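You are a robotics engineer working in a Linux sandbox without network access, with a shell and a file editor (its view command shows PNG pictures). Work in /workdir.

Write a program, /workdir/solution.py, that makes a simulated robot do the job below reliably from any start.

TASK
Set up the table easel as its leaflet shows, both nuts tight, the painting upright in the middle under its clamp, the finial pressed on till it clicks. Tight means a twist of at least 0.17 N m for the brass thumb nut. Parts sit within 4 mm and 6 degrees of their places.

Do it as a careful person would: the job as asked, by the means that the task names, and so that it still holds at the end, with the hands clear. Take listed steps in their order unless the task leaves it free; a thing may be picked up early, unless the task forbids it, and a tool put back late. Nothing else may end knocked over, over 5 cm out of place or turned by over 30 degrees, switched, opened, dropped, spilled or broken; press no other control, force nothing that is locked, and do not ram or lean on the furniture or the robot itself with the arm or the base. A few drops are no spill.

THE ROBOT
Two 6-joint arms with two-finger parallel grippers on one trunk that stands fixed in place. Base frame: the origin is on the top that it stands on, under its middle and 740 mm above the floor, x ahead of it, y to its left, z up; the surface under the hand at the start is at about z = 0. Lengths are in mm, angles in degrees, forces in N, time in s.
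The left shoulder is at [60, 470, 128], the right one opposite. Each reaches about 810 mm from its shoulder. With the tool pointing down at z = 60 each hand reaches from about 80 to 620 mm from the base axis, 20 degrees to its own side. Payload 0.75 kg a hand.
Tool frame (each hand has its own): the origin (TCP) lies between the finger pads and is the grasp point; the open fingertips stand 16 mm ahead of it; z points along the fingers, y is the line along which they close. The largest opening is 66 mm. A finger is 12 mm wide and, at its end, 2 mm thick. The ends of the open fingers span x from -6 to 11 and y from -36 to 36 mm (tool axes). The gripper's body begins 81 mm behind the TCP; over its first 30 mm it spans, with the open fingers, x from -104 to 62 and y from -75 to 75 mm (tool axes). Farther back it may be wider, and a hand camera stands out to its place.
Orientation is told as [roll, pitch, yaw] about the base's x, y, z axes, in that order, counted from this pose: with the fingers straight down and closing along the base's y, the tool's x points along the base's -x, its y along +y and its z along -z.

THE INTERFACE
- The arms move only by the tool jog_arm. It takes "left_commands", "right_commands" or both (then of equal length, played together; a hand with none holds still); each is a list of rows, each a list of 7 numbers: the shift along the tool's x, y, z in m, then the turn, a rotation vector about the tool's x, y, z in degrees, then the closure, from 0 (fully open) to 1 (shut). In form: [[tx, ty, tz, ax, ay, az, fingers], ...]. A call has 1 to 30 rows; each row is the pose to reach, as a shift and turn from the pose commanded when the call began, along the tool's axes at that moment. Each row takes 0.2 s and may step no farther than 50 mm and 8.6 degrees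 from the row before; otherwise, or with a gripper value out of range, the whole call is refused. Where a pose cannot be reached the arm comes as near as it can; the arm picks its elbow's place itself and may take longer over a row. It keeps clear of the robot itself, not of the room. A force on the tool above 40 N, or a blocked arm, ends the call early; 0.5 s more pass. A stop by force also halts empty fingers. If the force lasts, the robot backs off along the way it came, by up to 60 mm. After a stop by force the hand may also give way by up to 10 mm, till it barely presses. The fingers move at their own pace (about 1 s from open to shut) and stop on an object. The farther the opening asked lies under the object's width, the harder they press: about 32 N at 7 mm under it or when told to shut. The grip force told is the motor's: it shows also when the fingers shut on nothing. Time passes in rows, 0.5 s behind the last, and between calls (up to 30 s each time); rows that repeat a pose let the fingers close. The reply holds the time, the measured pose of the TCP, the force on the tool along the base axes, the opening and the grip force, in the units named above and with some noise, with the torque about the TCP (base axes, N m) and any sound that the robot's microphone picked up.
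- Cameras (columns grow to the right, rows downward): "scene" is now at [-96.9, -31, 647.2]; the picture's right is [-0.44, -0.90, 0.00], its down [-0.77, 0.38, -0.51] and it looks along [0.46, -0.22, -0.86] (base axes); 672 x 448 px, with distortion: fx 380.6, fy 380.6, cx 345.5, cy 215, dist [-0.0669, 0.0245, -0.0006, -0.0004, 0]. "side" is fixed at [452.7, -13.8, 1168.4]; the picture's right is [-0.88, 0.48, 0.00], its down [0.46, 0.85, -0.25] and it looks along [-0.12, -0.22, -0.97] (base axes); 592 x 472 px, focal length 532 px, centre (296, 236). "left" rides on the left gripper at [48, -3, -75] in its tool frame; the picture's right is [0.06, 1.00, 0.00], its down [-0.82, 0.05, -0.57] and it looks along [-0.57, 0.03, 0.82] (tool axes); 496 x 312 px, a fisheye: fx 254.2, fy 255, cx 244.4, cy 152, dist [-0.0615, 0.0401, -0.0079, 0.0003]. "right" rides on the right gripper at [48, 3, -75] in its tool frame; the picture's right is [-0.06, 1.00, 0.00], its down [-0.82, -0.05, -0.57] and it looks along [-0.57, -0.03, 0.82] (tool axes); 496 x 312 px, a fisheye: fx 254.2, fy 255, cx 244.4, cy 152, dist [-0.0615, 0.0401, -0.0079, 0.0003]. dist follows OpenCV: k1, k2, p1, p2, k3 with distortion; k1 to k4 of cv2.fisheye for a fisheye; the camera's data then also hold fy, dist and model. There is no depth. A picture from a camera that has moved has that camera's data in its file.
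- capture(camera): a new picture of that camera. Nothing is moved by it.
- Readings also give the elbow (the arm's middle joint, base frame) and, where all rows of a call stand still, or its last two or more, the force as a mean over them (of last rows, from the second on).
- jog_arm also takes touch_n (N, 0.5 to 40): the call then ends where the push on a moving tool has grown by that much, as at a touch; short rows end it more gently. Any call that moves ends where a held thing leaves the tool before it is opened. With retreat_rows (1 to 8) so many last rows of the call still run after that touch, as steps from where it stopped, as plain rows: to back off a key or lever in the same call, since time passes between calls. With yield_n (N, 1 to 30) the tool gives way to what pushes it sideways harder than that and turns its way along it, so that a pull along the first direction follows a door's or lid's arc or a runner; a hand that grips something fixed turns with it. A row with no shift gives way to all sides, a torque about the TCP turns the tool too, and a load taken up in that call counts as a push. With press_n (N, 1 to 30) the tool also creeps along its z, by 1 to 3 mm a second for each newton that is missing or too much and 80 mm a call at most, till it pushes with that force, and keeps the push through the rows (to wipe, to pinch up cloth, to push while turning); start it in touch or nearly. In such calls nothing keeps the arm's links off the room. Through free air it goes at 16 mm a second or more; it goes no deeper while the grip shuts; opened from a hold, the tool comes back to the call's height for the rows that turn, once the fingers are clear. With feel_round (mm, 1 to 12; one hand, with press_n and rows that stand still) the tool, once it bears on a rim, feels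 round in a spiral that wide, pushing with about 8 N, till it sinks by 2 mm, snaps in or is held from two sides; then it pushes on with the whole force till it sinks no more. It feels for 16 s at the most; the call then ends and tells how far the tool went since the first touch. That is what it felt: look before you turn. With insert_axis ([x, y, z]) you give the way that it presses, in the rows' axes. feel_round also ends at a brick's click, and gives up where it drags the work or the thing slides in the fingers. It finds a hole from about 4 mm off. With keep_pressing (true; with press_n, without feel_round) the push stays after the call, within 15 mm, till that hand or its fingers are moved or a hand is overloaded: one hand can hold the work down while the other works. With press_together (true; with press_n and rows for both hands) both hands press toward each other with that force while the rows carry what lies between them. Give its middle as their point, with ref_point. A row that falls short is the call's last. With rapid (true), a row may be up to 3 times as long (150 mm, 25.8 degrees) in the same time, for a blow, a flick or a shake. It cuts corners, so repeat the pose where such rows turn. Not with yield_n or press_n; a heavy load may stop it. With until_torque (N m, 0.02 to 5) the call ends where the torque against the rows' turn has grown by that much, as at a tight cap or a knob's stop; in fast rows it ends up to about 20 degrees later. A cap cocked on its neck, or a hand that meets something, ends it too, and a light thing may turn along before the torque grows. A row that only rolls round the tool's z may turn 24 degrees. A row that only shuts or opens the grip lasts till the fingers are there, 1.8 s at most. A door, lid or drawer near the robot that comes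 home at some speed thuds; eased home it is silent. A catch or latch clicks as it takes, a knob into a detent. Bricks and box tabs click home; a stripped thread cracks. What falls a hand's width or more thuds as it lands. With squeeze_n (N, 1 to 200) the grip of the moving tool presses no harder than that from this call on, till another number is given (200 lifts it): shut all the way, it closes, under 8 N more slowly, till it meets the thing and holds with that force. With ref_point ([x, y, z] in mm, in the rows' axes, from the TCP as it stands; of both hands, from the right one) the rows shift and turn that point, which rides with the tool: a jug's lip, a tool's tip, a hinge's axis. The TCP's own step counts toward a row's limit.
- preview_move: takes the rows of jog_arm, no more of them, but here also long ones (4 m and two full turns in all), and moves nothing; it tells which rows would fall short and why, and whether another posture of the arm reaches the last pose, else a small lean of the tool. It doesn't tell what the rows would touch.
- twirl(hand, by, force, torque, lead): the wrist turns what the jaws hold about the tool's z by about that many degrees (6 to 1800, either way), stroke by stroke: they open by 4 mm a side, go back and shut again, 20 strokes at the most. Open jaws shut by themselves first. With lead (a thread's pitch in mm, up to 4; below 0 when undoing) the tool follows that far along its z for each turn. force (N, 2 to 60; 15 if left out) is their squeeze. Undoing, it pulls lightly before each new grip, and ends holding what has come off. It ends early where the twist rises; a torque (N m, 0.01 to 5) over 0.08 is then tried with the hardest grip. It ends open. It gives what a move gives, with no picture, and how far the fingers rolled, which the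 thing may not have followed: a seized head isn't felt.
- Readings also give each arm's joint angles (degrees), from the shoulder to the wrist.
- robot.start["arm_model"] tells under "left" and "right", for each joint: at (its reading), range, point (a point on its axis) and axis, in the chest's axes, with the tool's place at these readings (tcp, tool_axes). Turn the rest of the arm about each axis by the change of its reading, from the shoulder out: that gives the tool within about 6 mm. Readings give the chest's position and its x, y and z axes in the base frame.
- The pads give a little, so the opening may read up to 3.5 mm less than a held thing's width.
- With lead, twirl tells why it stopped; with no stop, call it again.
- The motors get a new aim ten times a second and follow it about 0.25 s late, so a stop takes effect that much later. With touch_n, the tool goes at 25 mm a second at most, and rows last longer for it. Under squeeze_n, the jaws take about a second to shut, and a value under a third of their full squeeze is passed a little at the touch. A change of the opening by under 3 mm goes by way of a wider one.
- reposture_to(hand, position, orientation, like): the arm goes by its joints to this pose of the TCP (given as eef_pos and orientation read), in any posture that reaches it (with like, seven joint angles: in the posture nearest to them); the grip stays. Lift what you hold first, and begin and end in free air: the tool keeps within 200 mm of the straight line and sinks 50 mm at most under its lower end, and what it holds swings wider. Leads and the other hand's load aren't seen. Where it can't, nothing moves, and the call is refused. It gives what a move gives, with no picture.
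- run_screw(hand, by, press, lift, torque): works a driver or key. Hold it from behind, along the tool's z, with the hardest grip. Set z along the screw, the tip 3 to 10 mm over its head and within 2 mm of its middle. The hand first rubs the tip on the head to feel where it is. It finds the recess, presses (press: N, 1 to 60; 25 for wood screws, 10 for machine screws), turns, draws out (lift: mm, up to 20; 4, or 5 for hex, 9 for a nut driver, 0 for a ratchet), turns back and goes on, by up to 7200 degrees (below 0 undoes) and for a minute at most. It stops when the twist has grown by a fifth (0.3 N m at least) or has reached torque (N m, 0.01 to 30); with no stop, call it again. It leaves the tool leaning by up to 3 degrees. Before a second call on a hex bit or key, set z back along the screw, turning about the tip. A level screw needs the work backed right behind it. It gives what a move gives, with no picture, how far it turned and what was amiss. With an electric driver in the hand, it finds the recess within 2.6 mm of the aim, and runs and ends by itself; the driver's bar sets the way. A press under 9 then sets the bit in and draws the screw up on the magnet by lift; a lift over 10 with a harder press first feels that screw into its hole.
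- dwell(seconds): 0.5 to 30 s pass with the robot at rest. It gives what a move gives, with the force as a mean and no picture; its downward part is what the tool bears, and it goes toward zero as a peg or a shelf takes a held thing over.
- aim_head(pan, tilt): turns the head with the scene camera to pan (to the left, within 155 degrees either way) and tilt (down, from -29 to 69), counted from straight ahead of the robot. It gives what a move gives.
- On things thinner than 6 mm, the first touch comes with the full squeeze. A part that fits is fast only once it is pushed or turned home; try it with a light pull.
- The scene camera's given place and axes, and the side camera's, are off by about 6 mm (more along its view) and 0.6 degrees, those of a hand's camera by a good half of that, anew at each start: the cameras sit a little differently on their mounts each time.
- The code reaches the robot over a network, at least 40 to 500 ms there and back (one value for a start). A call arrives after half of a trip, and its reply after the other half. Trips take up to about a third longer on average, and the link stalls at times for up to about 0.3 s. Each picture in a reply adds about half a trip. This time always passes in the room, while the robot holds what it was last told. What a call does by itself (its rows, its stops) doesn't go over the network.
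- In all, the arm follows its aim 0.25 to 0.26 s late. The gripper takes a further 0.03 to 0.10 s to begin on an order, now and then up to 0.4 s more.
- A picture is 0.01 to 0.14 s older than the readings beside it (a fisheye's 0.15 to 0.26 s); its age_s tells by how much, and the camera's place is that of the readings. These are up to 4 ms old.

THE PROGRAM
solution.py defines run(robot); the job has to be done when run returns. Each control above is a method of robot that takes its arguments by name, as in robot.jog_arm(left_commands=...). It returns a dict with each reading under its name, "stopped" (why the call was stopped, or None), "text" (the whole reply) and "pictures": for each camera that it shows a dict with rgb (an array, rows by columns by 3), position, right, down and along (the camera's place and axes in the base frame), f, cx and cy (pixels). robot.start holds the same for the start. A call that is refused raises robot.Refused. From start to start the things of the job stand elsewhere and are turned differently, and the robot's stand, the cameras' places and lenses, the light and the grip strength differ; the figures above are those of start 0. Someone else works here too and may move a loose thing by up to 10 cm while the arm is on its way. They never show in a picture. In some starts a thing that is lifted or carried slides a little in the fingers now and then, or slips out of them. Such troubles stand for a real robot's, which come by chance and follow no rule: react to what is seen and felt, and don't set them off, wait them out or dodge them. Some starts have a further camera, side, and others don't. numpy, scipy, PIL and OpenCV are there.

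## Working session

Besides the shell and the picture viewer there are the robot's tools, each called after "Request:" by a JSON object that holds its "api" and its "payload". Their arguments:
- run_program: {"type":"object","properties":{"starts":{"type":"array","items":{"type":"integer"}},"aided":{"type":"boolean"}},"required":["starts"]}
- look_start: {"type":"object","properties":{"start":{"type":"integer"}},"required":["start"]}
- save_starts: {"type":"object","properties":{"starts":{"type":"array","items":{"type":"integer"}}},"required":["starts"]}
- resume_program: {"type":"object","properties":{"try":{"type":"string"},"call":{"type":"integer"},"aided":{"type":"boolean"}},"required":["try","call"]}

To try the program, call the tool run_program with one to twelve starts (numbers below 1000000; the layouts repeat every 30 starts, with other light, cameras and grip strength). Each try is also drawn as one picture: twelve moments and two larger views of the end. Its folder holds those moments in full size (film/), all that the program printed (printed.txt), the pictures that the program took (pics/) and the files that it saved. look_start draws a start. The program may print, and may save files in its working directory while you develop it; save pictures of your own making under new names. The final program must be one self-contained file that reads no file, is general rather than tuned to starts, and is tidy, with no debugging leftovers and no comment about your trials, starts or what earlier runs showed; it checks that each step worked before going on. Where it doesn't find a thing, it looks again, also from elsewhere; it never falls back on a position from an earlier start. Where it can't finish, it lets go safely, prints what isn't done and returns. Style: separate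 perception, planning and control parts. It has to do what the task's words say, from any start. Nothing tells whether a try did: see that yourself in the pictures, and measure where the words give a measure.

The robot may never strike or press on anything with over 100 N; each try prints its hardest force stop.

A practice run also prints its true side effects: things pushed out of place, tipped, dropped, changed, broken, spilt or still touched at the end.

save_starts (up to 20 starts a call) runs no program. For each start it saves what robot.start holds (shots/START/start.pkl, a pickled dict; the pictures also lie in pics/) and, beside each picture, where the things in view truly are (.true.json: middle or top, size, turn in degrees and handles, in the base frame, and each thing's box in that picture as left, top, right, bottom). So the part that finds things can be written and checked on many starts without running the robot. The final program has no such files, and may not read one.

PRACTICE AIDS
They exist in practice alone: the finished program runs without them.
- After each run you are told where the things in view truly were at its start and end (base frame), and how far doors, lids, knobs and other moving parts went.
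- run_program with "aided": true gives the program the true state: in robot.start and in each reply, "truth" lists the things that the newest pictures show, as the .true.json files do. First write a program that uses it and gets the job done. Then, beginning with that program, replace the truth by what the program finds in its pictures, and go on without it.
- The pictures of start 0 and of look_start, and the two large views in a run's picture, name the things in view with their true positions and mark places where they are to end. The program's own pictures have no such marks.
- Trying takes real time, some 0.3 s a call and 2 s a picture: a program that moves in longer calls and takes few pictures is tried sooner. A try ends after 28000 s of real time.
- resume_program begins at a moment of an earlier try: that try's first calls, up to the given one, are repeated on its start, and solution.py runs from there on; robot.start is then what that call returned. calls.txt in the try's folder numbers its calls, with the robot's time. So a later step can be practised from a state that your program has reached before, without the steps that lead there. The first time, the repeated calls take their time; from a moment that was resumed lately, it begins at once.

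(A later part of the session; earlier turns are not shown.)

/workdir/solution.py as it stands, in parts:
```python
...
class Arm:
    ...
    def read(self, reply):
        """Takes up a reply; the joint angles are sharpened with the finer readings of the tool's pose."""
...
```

Request:
{"api": "run_program", "payload": {"starts": [684,685,686,687,688,689,690,691,692,693]}}

```text
start 684: the program ran to its end; ended at 1125 s after 663 calls; force stops 0; side effects: none; picture: runs/062_start684/film.png
truly, at the start (base frame, mm): easel base middle [296.0, -170.0, 28.0], turned -81.0 degrees; easel post middle [222.0, -364.0, 84.0], turned -94.0 degrees; square collar middle [439.0, -133.0, 11.0], turned -91.0 degrees; easel post middle [276.0, -367.0, 84.0], turned -94.0 degrees; square collar middle [385.0, -9.0, 11.0], turned -115.0 degrees; canvas ledge middle [220.0, 90.0, 8.0], turned -98.0 degrees; head rail middle [317.0, 41.0, 7.0], turned -80.0 degrees; easel mast middle [331.0, -371.0, 106.0], turned -94.0 degrees; tulip painting middle [524.0, 67.0, 83.0], turned -104.0 degrees; canvas clamp middle [426.0, 138.0, 10.0], turned -76.0 degrees; water dipper middle [421.0, -370.0, 19.0], turned -56.0 degrees; short round brush middle [127.0, -357.0, 70.0], turned -94.0 degrees; short round brush middle [172.0, -360.0, 70.0], turned -94.0 degrees; brass thumb nut middle [189.0, -461.0, 7.0], turned 10.0 degrees; brass thumb nut middle [269.0, -465.0, 7.0], turned 10.0 degrees; wooden finial middle [333.0, -432.0, 11.0], turned 7.0 degrees
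truly, at the end (base frame, mm): easel base middle [296.0, -170.0, 28.0], turned -81.0 degrees; easel post middle [321.0, -116.0, 105.0], turned 9.0 degrees; square collar middle [313.0, -117.0, 63.0], turned -82.0 degrees; easel post middle [336.0, -214.0, 105.0], turned -81.0 degrees; square collar middle [329.0, -215.0, 63.0], turned -171.0 degrees; canvas ledge middle [314.0, -167.0, 83.0], turned -81.0 degrees; head rail middle [340.0, -163.0, 162.0], turned -81.0 degrees; easel mast middle [343.0, -162.0, 177.0], turned -81.0 degrees; tulip painting middle [319.0, -167.0, 161.0], turned -81.0 degrees; canvas clamp middle [343.0, -162.0, 236.0], turned -81.0 degrees; water dipper middle [233.0, -103.0, 31.0], turned 130.0 degrees; short round brush middle [247.0, -247.0, 70.0], turned -52.0 degrees; short round brush middle [275.0, -270.0, 70.0], turned 106.0 degrees; brass thumb nut middle [350.0, -212.0, 176.0], turned -87.0 degrees; brass thumb nut middle [334.0, -113.0, 176.0], turned -26.0 degrees; wooden finial middle [362.0, -159.0, 275.0], turned -44.0 degrees
The easel is set up.

start 685: the program ran to its end; ended at 1225 s after 608 calls; force stops 0; side effects: none; picture: runs/062_start685/film.png
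truly, at the start (base frame, mm): easel base middle [313.0, -214.0, 28.0], turned -98.0 degrees; easel post middle [358.0, -391.0, 84.0], turned -95.0 degrees; square collar middle [373.0, -41.0, 11.0], turned -81.0 degrees; easel post middle [413.0, -396.0, 84.0], turned -95.0 degrees; square collar middle [330.0, 18.0, 11.0], turned -120.0 degrees; canvas ledge middle [117.0, -58.0, 8.0], turned -110.0 degrees; head rail middle [245.0, 37.0, 7.0], turned -88.0 degrees; easel mast middle [468.0, -401.0, 106.0], turned -95.0 degrees; tulip painting middle [468.0, -26.0, 83.0], turned -84.0 degrees; canvas clamp middle [314.0, -47.0, 10.0], turned -95.0 degrees; water dipper middle [414.0, -495.0, 19.0], turned -117.0 degrees; short round brush middle [263.0, -383.0, 70.0], turned -95.0 degrees; short round brush middle [308.0, -387.0, 70.0], turned -95.0 degrees; brass thumb nut middle [191.0, -474.0, 7.0], turned -10.0 degrees; brass thumb nut middle [291.0, -517.0, 7.0], turned -18.0 degrees; wooden finial middle [344.0, -499.0, 11.0], turned -8.0 degrees
truly, at the end (base frame, mm): easel base middle [313.0, -214.0, 28.0], turned -98.0 degrees; easel post middle [352.0, -168.0, 105.0], turned 172.0 degrees; square collar middle [331.0, -266.0, 63.0], turned 82.0 degrees; easel post middle [339.0, -267.0, 105.0], turned -98.0 degrees; square collar middle [344.0, -167.0, 63.0], turned -98.0 degrees; canvas ledge middle [330.0, -216.0, 83.0], turned -98.0 degrees; head rail middle [356.0, -220.0, 162.0], turned -98.0 degrees; easel mast middle [360.0, -220.0, 177.0], turned 82.0 degrees; tulip painting middle [336.0, -215.0, 161.0], turned -98.0 degrees; canvas clamp middle [360.0, -221.0, 236.0], turned -98.0 degrees; water dipper middle [270.0, -132.0, 31.0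], turned 19.0 degrees; short round brush middle [244.0, -273.0, 70.0], turned -82.0 degrees; short round brush middle [264.0, -304.0, 70.0], turned -91.0 degrees; brass thumb nut middle [352.0, -269.0, 176.0], turned -118.0 degrees; brass thumb nut middle [365.0, -170.0, 176.0], turned -19.0 degrees; wooden finial middle [379.0, -223.0, 275.0], turned 44.0 degrees
The easel is set up.

start 686: the program ran to its end; ended at 1217 s after 692 calls; force stops 0; side effects: none; picture: runs/062_start686/film.png
truly, at the start (base frame, mm): easel base middle [329.0, -222.0, 28.0], turned -85.0 degrees; easel post middle [357.0, -397.0, 84.0], turned -93.0 degrees; square collar middle [482.0, -154.0, 11.0], turned -72.0 degrees; easel post middle [412.0, -400.0, 84.0], turned -93.0 degrees; square collar middle [374.0, 25.0, 11.0], turned -88.0 degrees; canvas ledge middle [219.0, 32.0, 8.0], turned -67.0 degrees; head rail middle [317.0, 11.0, 7.0], turned -96.0 degrees; easel mast middle [467.0, -403.0, 106.0], turned -93.0 degrees; tulip painting middle [457.0, -7.0, 83.0], turned -91.0 degrees; canvas clamp middle [386.0, 109.0, 10.0], turned -75.0 degrees; water dipper middle [414.0, -525.0, 19.0], turned -90.0 degrees; short round brush middle [262.0, -392.0, 70.0], turned -93.0 degrees; short round brush middle [307.0, -395.0, 70.0], turned -93.0 degrees; brass thumb nut middle [194.0, -373.0, 7.0], turned -10.0 degrees; brass thumb nut middle [171.0, -421.0, 7.0], turned 3.0 degrees; wooden finial middle [437.0, -463.0, 11.0], turned 2.0 degrees
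truly, at the end (base frame, mm): easel base middle [329.0, -221.0, 28.0], turned -85.0 degrees; easel post middle [367.0, -268.0, 105.0], turned -175.0 degrees; square collar middle [359.0, -269.0, 63.0], turned 5.0 degrees; easel post middle [357.0, -169.0, 105.0], turned -85.0 degrees; square collar middle [349.0, -169.0, 63.0], turned -85.0 degrees; canvas ledge middle [347.0, -219.0, 83.0], turned -85.0 degrees; head rail middle [373.0, -217.0, 162.0], turned -85.0 degrees; easel mast middle [376.0, -217.0, 177.0], turned 95.0 degrees; tulip painting middle [352.0, -219.0, 161.0], turned -85.0 degrees; canvas clamp middle [377.0, -217.0, 236.0], turned -85.0 degrees; water dipper middle [270.0, -152.0, 31.0], turned 52.0 degrees; short round brush middle [275.0, -295.0, 70.0], turned 163.0 degrees; short round brush middle [302.0, -320.0, 70.0], turned -78.0 degrees; brass thumb nut middle [371.0, -167.0, 176.0], turned 159.0 degrees; brass thumb nut middle [380.0, -267.0, 176.0], turned -144.0 degrees; wooden finial middle [396.0, -215.0, 275.0], turned -16.0 degrees
The easel is set up.

start 687: the program ran to its end; ended at 1217 s after 680 calls; force stops 0; side effects: none; picture: runs/062_start687/film.png
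truly, at the start (base frame, mm): easel base middle [261.0, -221.0, 28.0], turned -73.0 degrees; easel post middle [312.0, -411.0, 84.0], turned -86.0 degrees; square collar middle [415.0, -77.0, 11.0], turned -105.0 degrees; easel post middle [367.0, -408.0, 84.0], turned -86.0 degrees; square collar middle [400.0, 16.0, 11.0], turned -84.0 degrees; canvas ledge middle [221.0, 32.0, 8.0], turned -115.0 degrees; head rail middle [321.0, 2.0, 7.0], turned -92.0 degrees; easel mast middle [422.0, -404.0, 106.0], turned -86.0 degrees; tulip painting middle [497.0, -21.0, 83.0], turned -65.0 degrees; canvas clamp middle [379.0, 95.0, 10.0], turned -95.0 degrees; water dipper middle [413.0, -503.0, 19.0], turned -84.0 degrees; short round brush middle [217.0, -418.0, 70.0], turned -86.0 degrees; short round brush middle [262.0, -415.0, 70.0], turned -86.0 degrees; brass thumb nut middle [201.0, -526.0, 7.0], turned -3.0 degrees; brass thumb nut middle [303.0, -503.0, 7.0], turned -8.0 degrees; wooden finial middle [360.0, -527.0, 11.0], turned 23.0 degrees
truly, at the end (base frame, mm): easel base middle [261.0, -221.0, 28.0], turned -73.0 degrees; easel post middle [278.0, -163.0, 105.0], turned 107.0 degrees; square collar middle [300.0, -262.0, 63.0], turned -163.0 degrees; easel post middle [307.0, -259.0, 105.0], turned -73.0 degrees; square collar middle [270.0, -166.0, 63.0], turned -73.0 degrees; canvas ledge middle [278.0, -216.0, 83.0], turned -73.0 degrees; head rail middle [303.0, -208.0, 162.0], turned -73.0 degrees; easel mast middle [306.0, -207.0, 177.0], turned -73.0 degrees; tulip painting middle [283.0, -215.0, 161.0], turned -73.0 degrees; canvas clamp middle [306.0, -207.0, 236.0], turned -73.0 degrees; water dipper middle [188.0, -164.0, 31.0],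 turned 89.0 degrees; short round brush middle [223.0, -304.0, 70.0], turned -72.0 degrees; short round brush middle [255.0, -323.0, 70.0], turned -80.0 degrees; brass thumb nut middle [320.0, -255.0, 176.0], turned 87.0 degrees; brass thumb nut middle [291.0, -159.0, 176.0], turned 5.0 degrees; wooden finial middle [324.0, -201.0, 275.0], turned -73.0 degrees
Setback: the arm fell short
The easel is set up.

start 688: the program ran to its end; ended at 1131 s after 733 calls; force stops 0; side effects: none; picture: runs/062_start688/film.png
truly, at the start (base frame, mm): easel base middle [253.0, -175.0, 28.0], turned -88.0 degrees; easel post middle [270.0, -339.0, 84.0], turned -90.0 degrees; square collar middle [399.0, -5.0, 11.0], turned -63.0 degrees; easel post middle [325.0, -340.0, 84.0], turned -90.0 degrees; square collar middle [362.0, 60.0, 11.0], turned -113.0 degrees; canvas ledge middle [210.0, 91.0, 8.0], turned -106.0 degrees; head rail middle [304.0, 87.0, 7.0], turned -92.0 degrees; easel mast middle [380.0, -340.0, 106.0], turned -90.0 degrees; tulip painting middle [494.0, 65.0, 83.0], turned -75.0 degrees; canvas clamp middle [396.0, 164.0, 10.0], turned -103.0 degrees; water dipper middle [424.0, -412.0, 19.0], turned -103.0 degrees; short round brush middle [175.0, -339.0, 70.0], turned -90.0 degrees; short round brush middle [220.0, -339.0, 70.0], turned -90.0 degrees; brass thumb nut middle [119.0, -305.0, 7.0], turned -15.0 degrees; brass thumb nut middle [277.0, -448.0, 7.0], turned 13.0 degrees; wooden finial middle [299.0, -399.0, 11.0], turned 8.0 degrees
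truly, at the end (base frame, mm): easel base middle [249.0, -171.0, 28.0], turned -85.0 degrees; easel post middle [277.0, -119.0, 105.0], turned -175.0 degrees; square collar middle [270.0, -119.0, 63.0], turned -85.0 degrees; easel post middle [286.0, -218.0, 105.0], turned 5.0 degrees; square collar middle [278.0, -218.0, 63.0], turned -175.0 degrees; canvas ledge middle [267.0, -170.0, 83.0], turned -85.0 degrees; head rail middle [293.0, -167.0, 162.0], turned -85.0 degrees; easel mast middle [296.0, -167.0, 177.0], turned 95.0 degrees; tulip painting middle [272.0, -168.0, 161.0], turned -85.0 degrees; canvas clamp middle [297.0, -168.0, 236.0], turned -85.0 degrees; water dipper middle [190.0, -100.0, 31.0], turned -113.0 degrees; short round brush middle [195.0, -244.0, 70.0], turned -62.0 degrees; short round brush middle [221.0, -270.0, 70.0], turned -108.0 degrees; brass thumb nut middle [300.0, -217.0, 176.0], turned 97.0 degrees; brass thumb nut middle [291.0, -117.0, 176.0], turned 4.0 degrees; wooden finial middle [316.0, -166.0, 275.0], turned -2.0 degrees
Setback: the collar isn't where it was seen
Setback: the nut has left its stud
The easel is set up.

start 689: the program ran to its end; ended at 1018 s after 645 calls; force stops 0; side effects: none; picture: runs/062_start689/film.png
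truly, at the start (base frame, mm): easel base middle [273.0, -167.0, 28.0], turned -82.0 degrees; easel post middle [245.0, -358.0, 84.0], turned -86.0 degrees; square collar middle [426.0, -55.0, 11.0], turned -60.0 degrees; easel post middle [300.0, -354.0, 84.0], turned -86.0 degrees; square collar middle [400.0, 8.0, 11.0], turned -103.0 degrees; canvas ledge middle [135.0, 59.0, 8.0], turned -92.0 degrees; head rail middle [301.0, 55.0, 7.0], turned -107.0 degrees; easel mast middle [354.0, -350.0, 106.0], turned -86.0 degrees; tulip painting middle [490.0, 85.0, 83.0], turned -68.0 degrees; canvas clamp middle [399.0, 136.0, 10.0], turned -77.0 degrees; water dipper middle [390.0, -489.0, 19.0], turned -101.0 degrees; short round brush middle [150.0, -365.0, 70.0], turned -86.0 degrees; short round brush middle [195.0, -362.0, 70.0], turned -86.0 degrees; brass thumb nut middle [216.0, -434.0, 7.0], turned 25.0 degrees; brass thumb nut middle [299.0, -477.0, 7.0], turned -35.0 degrees; wooden finial middle [429.0, -324.0, 11.0], turned -6.0 degrees
truly, at the end (base frame, mm): easel base middle [273.0, -167.0, 28.0], turned -82.0 degrees; easel post middle [312.0, -211.0, 105.0], turned 8.0 degrees; square collar middle [304.0, -212.0, 63.0], turned 8.0 degrees; easel post middle [297.0, -113.0, 105.0], turned -83.0 degrees; square collar middle [290.0, -114.0, 63.0], turned -173.0 degrees; canvas ledge middle [290.0, -164.0, 83.0], turned -82.0 degrees; head rail middle [315.0, -161.0, 162.0], turned -82.0 degrees; easel mast middle [318.0, -160.0, 177.0], turned -82.0 degrees; tulip painting middle [294.0, -164.0, 161.0], turned -81.0 degrees; canvas clamp middle [318.0, -160.0, 237.0], turned -82.0 degrees; water dipper middle [210.0, -100.0, 31.0], turned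 -70.0 degrees; short round brush middle [223.0, -243.0, 70.0], turned -52.0 degrees; short round brush middle [250.0, -267.0, 70.0], turned 105.0 degrees; brass thumb nut middle [325.0, -209.0, 176.0], turned -66.0 degrees; brass thumb nut middle [310.0, -111.0, 176.0], turned -94.0 degrees; wooden finial middle [336.0, -158.0, 276.0], turned 71.0 degrees
Setback: the painting isn't where it was seen
The easel is set up.

start 690: the program ran to its end; ended at 1117 s after 667 calls; force stops 0; side effects: none; picture: runs/062_start690/film.png
truly, at the start (base frame, mm): easel base middle [280.0, -221.0, 28.0], turned -81.0 degrees; easel post middle [304.0, -411.0, 84.0], turned -86.0 degrees; square collar middle [406.0, -51.0, 11.0], turned -67.0 degrees; easel post middle [359.0, -407.0, 84.0], turned -86.0 degrees; square collar middle [286.0, -63.0, 11.0], turned -126.0 degrees; canvas ledge middle [177.0, 40.0, 8.0], turned -60.0 degrees; head rail middle [302.0, 51.0, 7.0], turned -75.0 degrees; easel mast middle [414.0, -403.0, 106.0], turned -86.0 degrees; tulip painting middle [491.0, -48.0, 83.0], turned -124.0 degrees; canvas clamp middle [427.0, 70.0, 10.0], turned -82.0 degrees; water dipper middle [405.0, -535.0, 19.0], turned -84.0 degrees; short round brush middle [209.0, -418.0, 70.0], turned -86.0 degrees; short round brush middle [254.0, -414.0, 70.0], turned -86.0 degrees; brass thumb nut middle [325.0, -536.0, 7.0], turned 5.0 degrees; brass thumb nut middle [217.0, -507.0, 7.0], turned -15.0 degrees; wooden finial middle [341.0, -493.0, 11.0], turned 0.0 degrees
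truly, at the end (base frame, mm): easel base middle [280.0, -221.0, 28.0], turned -81.0 degrees; easel post middle [305.0, -167.0, 105.0], turned 9.0 degrees; square collar middle [297.0, -168.0, 63.0], turned -82.0 degrees; easel post middle [320.0, -265.0, 105.0], turned -82.0 degrees; square collar middle [312.0, -267.0, 63.0], turned -172.0 degrees; canvas ledge middle [297.0, -218.0, 83.0], turned -81.0 degrees; head rail middle [323.0, -214.0, 162.0], turned -82.0 degrees; easel mast middle [326.0, -214.0, 177.0], turned 98.0 degrees; tulip painting middle [302.0, -218.0, 161.0], turned -81.0 degrees; canvas clamp middle [326.0, -214.0, 236.0], turned -82.0 degrees; water dipper middle [216.0, -155.0, 31.0], turned -4.0 degrees; short round brush middle [230.0, -297.0, 70.0], turned 54.0 degrees; short round brush middle [258.0, -321.0, 70.0], turned 151.0 degrees; brass thumb nut middle [318.0, -165.0, 176.0], turned -11.0 degrees; brass thumb nut middle [333.0, -263.0, 176.0], turned 87.0 degrees; wooden finial middle [345.0, -211.0, 275.0], turned -75.0 degrees
The easel is set up.

start 691: the program ran to its end; ended at 1452 s after 702 calls; force stops 0; side effects: none; picture: runs/062_start691/film.png
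truly, at the start (base frame, mm): easel base middle [242.0, -230.0, 28.0], turned -90.0 degrees; easel post middle [336.0, -410.0, 84.0], turned -84.0 degrees; square collar middle [392.0, -129.0, 11.0], turned -105.0 degrees; easel post middle [390.0, -405.0, 84.0], turned -84.0 degrees; square collar middle [375.0, -31.0, 11.0], turned -89.0 degrees; canvas ledge middle [181.0, 13.0, 8.0], turned -99.0 degrees; head rail middle [308.0, 8.0, 7.0], turned -89.0 degrees; easel mast middle [445.0, -399.0, 106.0], turned -84.0 degrees; tulip painting middle [454.0, -27.0, 83.0], turned -107.0 degrees; canvas clamp middle [376.0, 73.0, 10.0], turned -113.0 degrees; water dipper middle [398.0, -504.0, 19.0], turned -84.0 degrees; short round brush middle [241.0, -420.0, 70.0], turned -84.0 degrees; short round brush middle [286.0, -415.0, 70.0], turned -84.0 degrees; brass thumb nut middle [294.0, -526.0, 7.0], turned -27.0 degrees; brass thumb nut middle [175.0, -471.0, 7.0], turned 9.0 degrees; wooden finial middle [348.0, -482.0, 11.0], turned 0.0 degrees
truly, at the end (base frame, mm): easel base middle [242.0, -230.0, 28.0], turned -90.0 degrees; easel post middle [275.0, -180.0, 105.0], turned 0.0 degrees; square collar middle [267.0, -280.0, 63.0], turned -90.0 degrees; easel post middle [275.0, -280.0, 105.0], turned -91.0 degrees; square collar middle [267.0, -180.0, 63.0], turned -90.0 degrees; canvas ledge middle [260.0, -229.0, 83.0], turned -90.0 degrees; head rail middle [286.0, -230.0, 162.0], turned -90.0 degrees; easel mast middle [289.0, -230.0, 177.0], turned 90.0 degrees; tulip painting middle [265.0, -230.0, 161.0], turned -90.0 degrees; canvas clamp middle [289.0, -229.0, 236.0], turned -90.0 degrees; water dipper middle [189.0, -155.0, 31.0], turned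 14.0 degrees; short round brush middle [182.0, -297.0, 70.0], turned -122.0 degrees; short round brush middle [205.0, -326.0, 70.0], turned -169.0 degrees; brass thumb nut middle [288.0, -180.0, 176.0], turned -15.0 degrees; brass thumb nut middle [288.0, -280.0, 176.0], turned 31.0 degrees; wooden finial middle [309.0, -230.0, 275.0], turned -30.0 degrees
Setback: the fingers didn't get down to the finial
The easel is set up.

start 692: the program ran to its end; ended at 970 s after 594 calls; force stops 0; side effects: none; picture: runs/062_start692/film.png
truly, at the start (base frame, mm): easel base middle [261.0, -224.0, 28.0], turned -84.0 degrees; easel post middle [338.0, -398.0, 84.0], turned -89.0 degrees; square collar middle [351.0, -59.0, 11.0], turned -111.0 degrees; easel post middle [393.0, -397.0, 84.0], turned -89.0 degrees; square collar middle [303.0, -51.0, 11.0], turned -103.0 degrees; canvas ledge middle [162.0, 0.0, 8.0], turned -109.0 degrees; head rail middle [275.0, 50.0, 7.0], turned -83.0 degrees; easel mast middle [448.0, -395.0, 106.0], turned -89.0 degrees; tulip painting middle [453.0, -41.0, 83.0], turned -78.0 degrees; canvas clamp middle [363.0, 103.0, 10.0], turned -79.0 degrees; water dipper middle [496.0, -494.0, 19.0], turned -119.0 degrees; short round brush middle [243.0, -400.0, 70.0], turned -89.0 degrees; short round brush middle [288.0, -399.0, 70.0], turned -89.0 degrees; brass thumb nut middle [216.0, -469.0, 7.0], turned -22.0 degrees; brass thumb nut middle [279.0, -510.0, 7.0], turned 2.0 degrees; wooden finial middle [386.0, -476.0, 11.0], turned 21.0 degrees
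truly, at the end (base frame, mm): easel base middle [262.0, -224.0, 28.0], turned -84.0 degrees; easel post middle [289.0, -171.0, 105.0], turned -175.0 degrees; square collar middle [281.0, -172.0, 63.0], turned -85.0 degrees; easel post middle [299.0, -270.0, 105.0], turned -85.0 degrees; square collar middle [291.0, -271.0, 63.0], turned -174.0 degrees; canvas ledge middle [279.0, -222.0, 83.0], turned -84.0 degrees; head rail middle [305.0, -220.0, 162.0], turned -84.0 degrees; easel mast middle [308.0, -220.0, 177.0], turned 96.0 degrees; tulip painting middle [284.0, -222.0, 161.0], turned -84.0 degrees; canvas clamp middle [309.0, -220.0, 236.0], turned -84.0 degrees; water dipper middle [202.0, -155.0, 31.0], turned -106.0 degrees; short round brush middle [208.0, -298.0, 70.0], turned 44.0 degrees; short round brush middle [235.0, -323.0, 70.0], turned 133.0 degrees; brass thumb nut middle [312.0, -269.0, 176.0], turned -90.0 degrees; brass thumb nut middle [302.0, -170.0, 176.0], turned 26.0 degrees; wooden finial middle [328.0, -219.0, 275.0], turned -20.0 degrees
The easel is set up.

start 693: the program ran to its end; ended at 1199 s after 610 calls; force stops 0; side effects: none; picture: runs/062_start693/film.png
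truly, at the start (base frame, mm): easel base middle [321.0, -217.0, 28.0], turned -80.0 degrees; easel post middle [300.0, -411.0, 84.0], turned -88.0 degrees; square collar middle [342.0, -40.0, 11.0], turned -98.0 degrees; easel post middle [355.0, -409.0, 84.0], turned -88.0 degrees; square collar middle [411.0, -38.0, 11.0], turned -66.0 degrees; canvas ledge middle [155.0, 23.0, 8.0], turned -56.0 degrees; head rail middle [276.0, 12.0, 7.0], turned -109.0 degrees; easel mast middle [410.0, -407.0, 106.0], turned -88.0 degrees; tulip painting middle [492.0, -15.0, 83.0], turned -105.0 degrees; canvas clamp middle [387.0, 66.0, 10.0], turned -91.0 degrees; water dipper middle [433.0, -531.0, 19.0], turned -87.0 degrees; short round brush middle [205.0, -414.0, 70.0], turned -88.0 degrees; short round brush middle [250.0, -412.0, 70.0], turned -88.0 degrees; brass thumb nut middle [188.0, -509.0, 7.0], turned 6.0 degrees; brass thumb nut middle [285.0, -499.0, 7.0], turned -9.0 degrees; wooden finial middle [346.0, -484.0, 11.0], turned -14.0 degrees
truly, at the end (base frame, mm): easel base middle [322.0, -217.0, 28.0], turned -80.0 degrees; easel post middle [362.0, -261.0, 105.0], turned 9.0 degrees; square collar middle [354.0, -262.0, 63.0], turned -80.0 degrees; easel post middle [345.0, -162.0, 105.0], turned -81.0 degrees; square collar middle [337.0, -163.0, 63.0], turned -81.0 degrees; canvas ledge middle [339.0, -214.0, 83.0], turned -80.0 degrees; head rail middle [364.0, -210.0, 162.0], turned -80.0 degrees; easel mast middle [367.0, -209.0, 177.0], turned -80.0 degrees; tulip painting middle [343.0, -214.0, 161.0], turned -80.0 degrees; canvas clamp middle [367.0, -210.0, 237.0], turned -80.0 degrees; water dipper middle [257.0, -152.0, 31.0], turned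 72.0 degrees; short round brush middle [274.0, -294.0, 70.0], turned 63.0 degrees; short round brush middle [302.0, -318.0, 70.0], turned 62.0 degrees; brass thumb nut middle [375.0, -258.0, 176.0], turned 116.0 degrees; brass thumb nut middle [358.0, -160.0, 176.0], turned -45.0 degrees; wooden finial middle [386.0, -207.0, 276.0], turned 44.0 degrees
The easel is set up.
```

```bash
cmp /workdir/solution.py /tmp/solution_061.py && echo same; cd /workdir && python3 -c "import ast;ast.parse(open('solution.py').read());print('ok')"; wc -l solution.py
```

```text
same
ok
2831 solution.py
```

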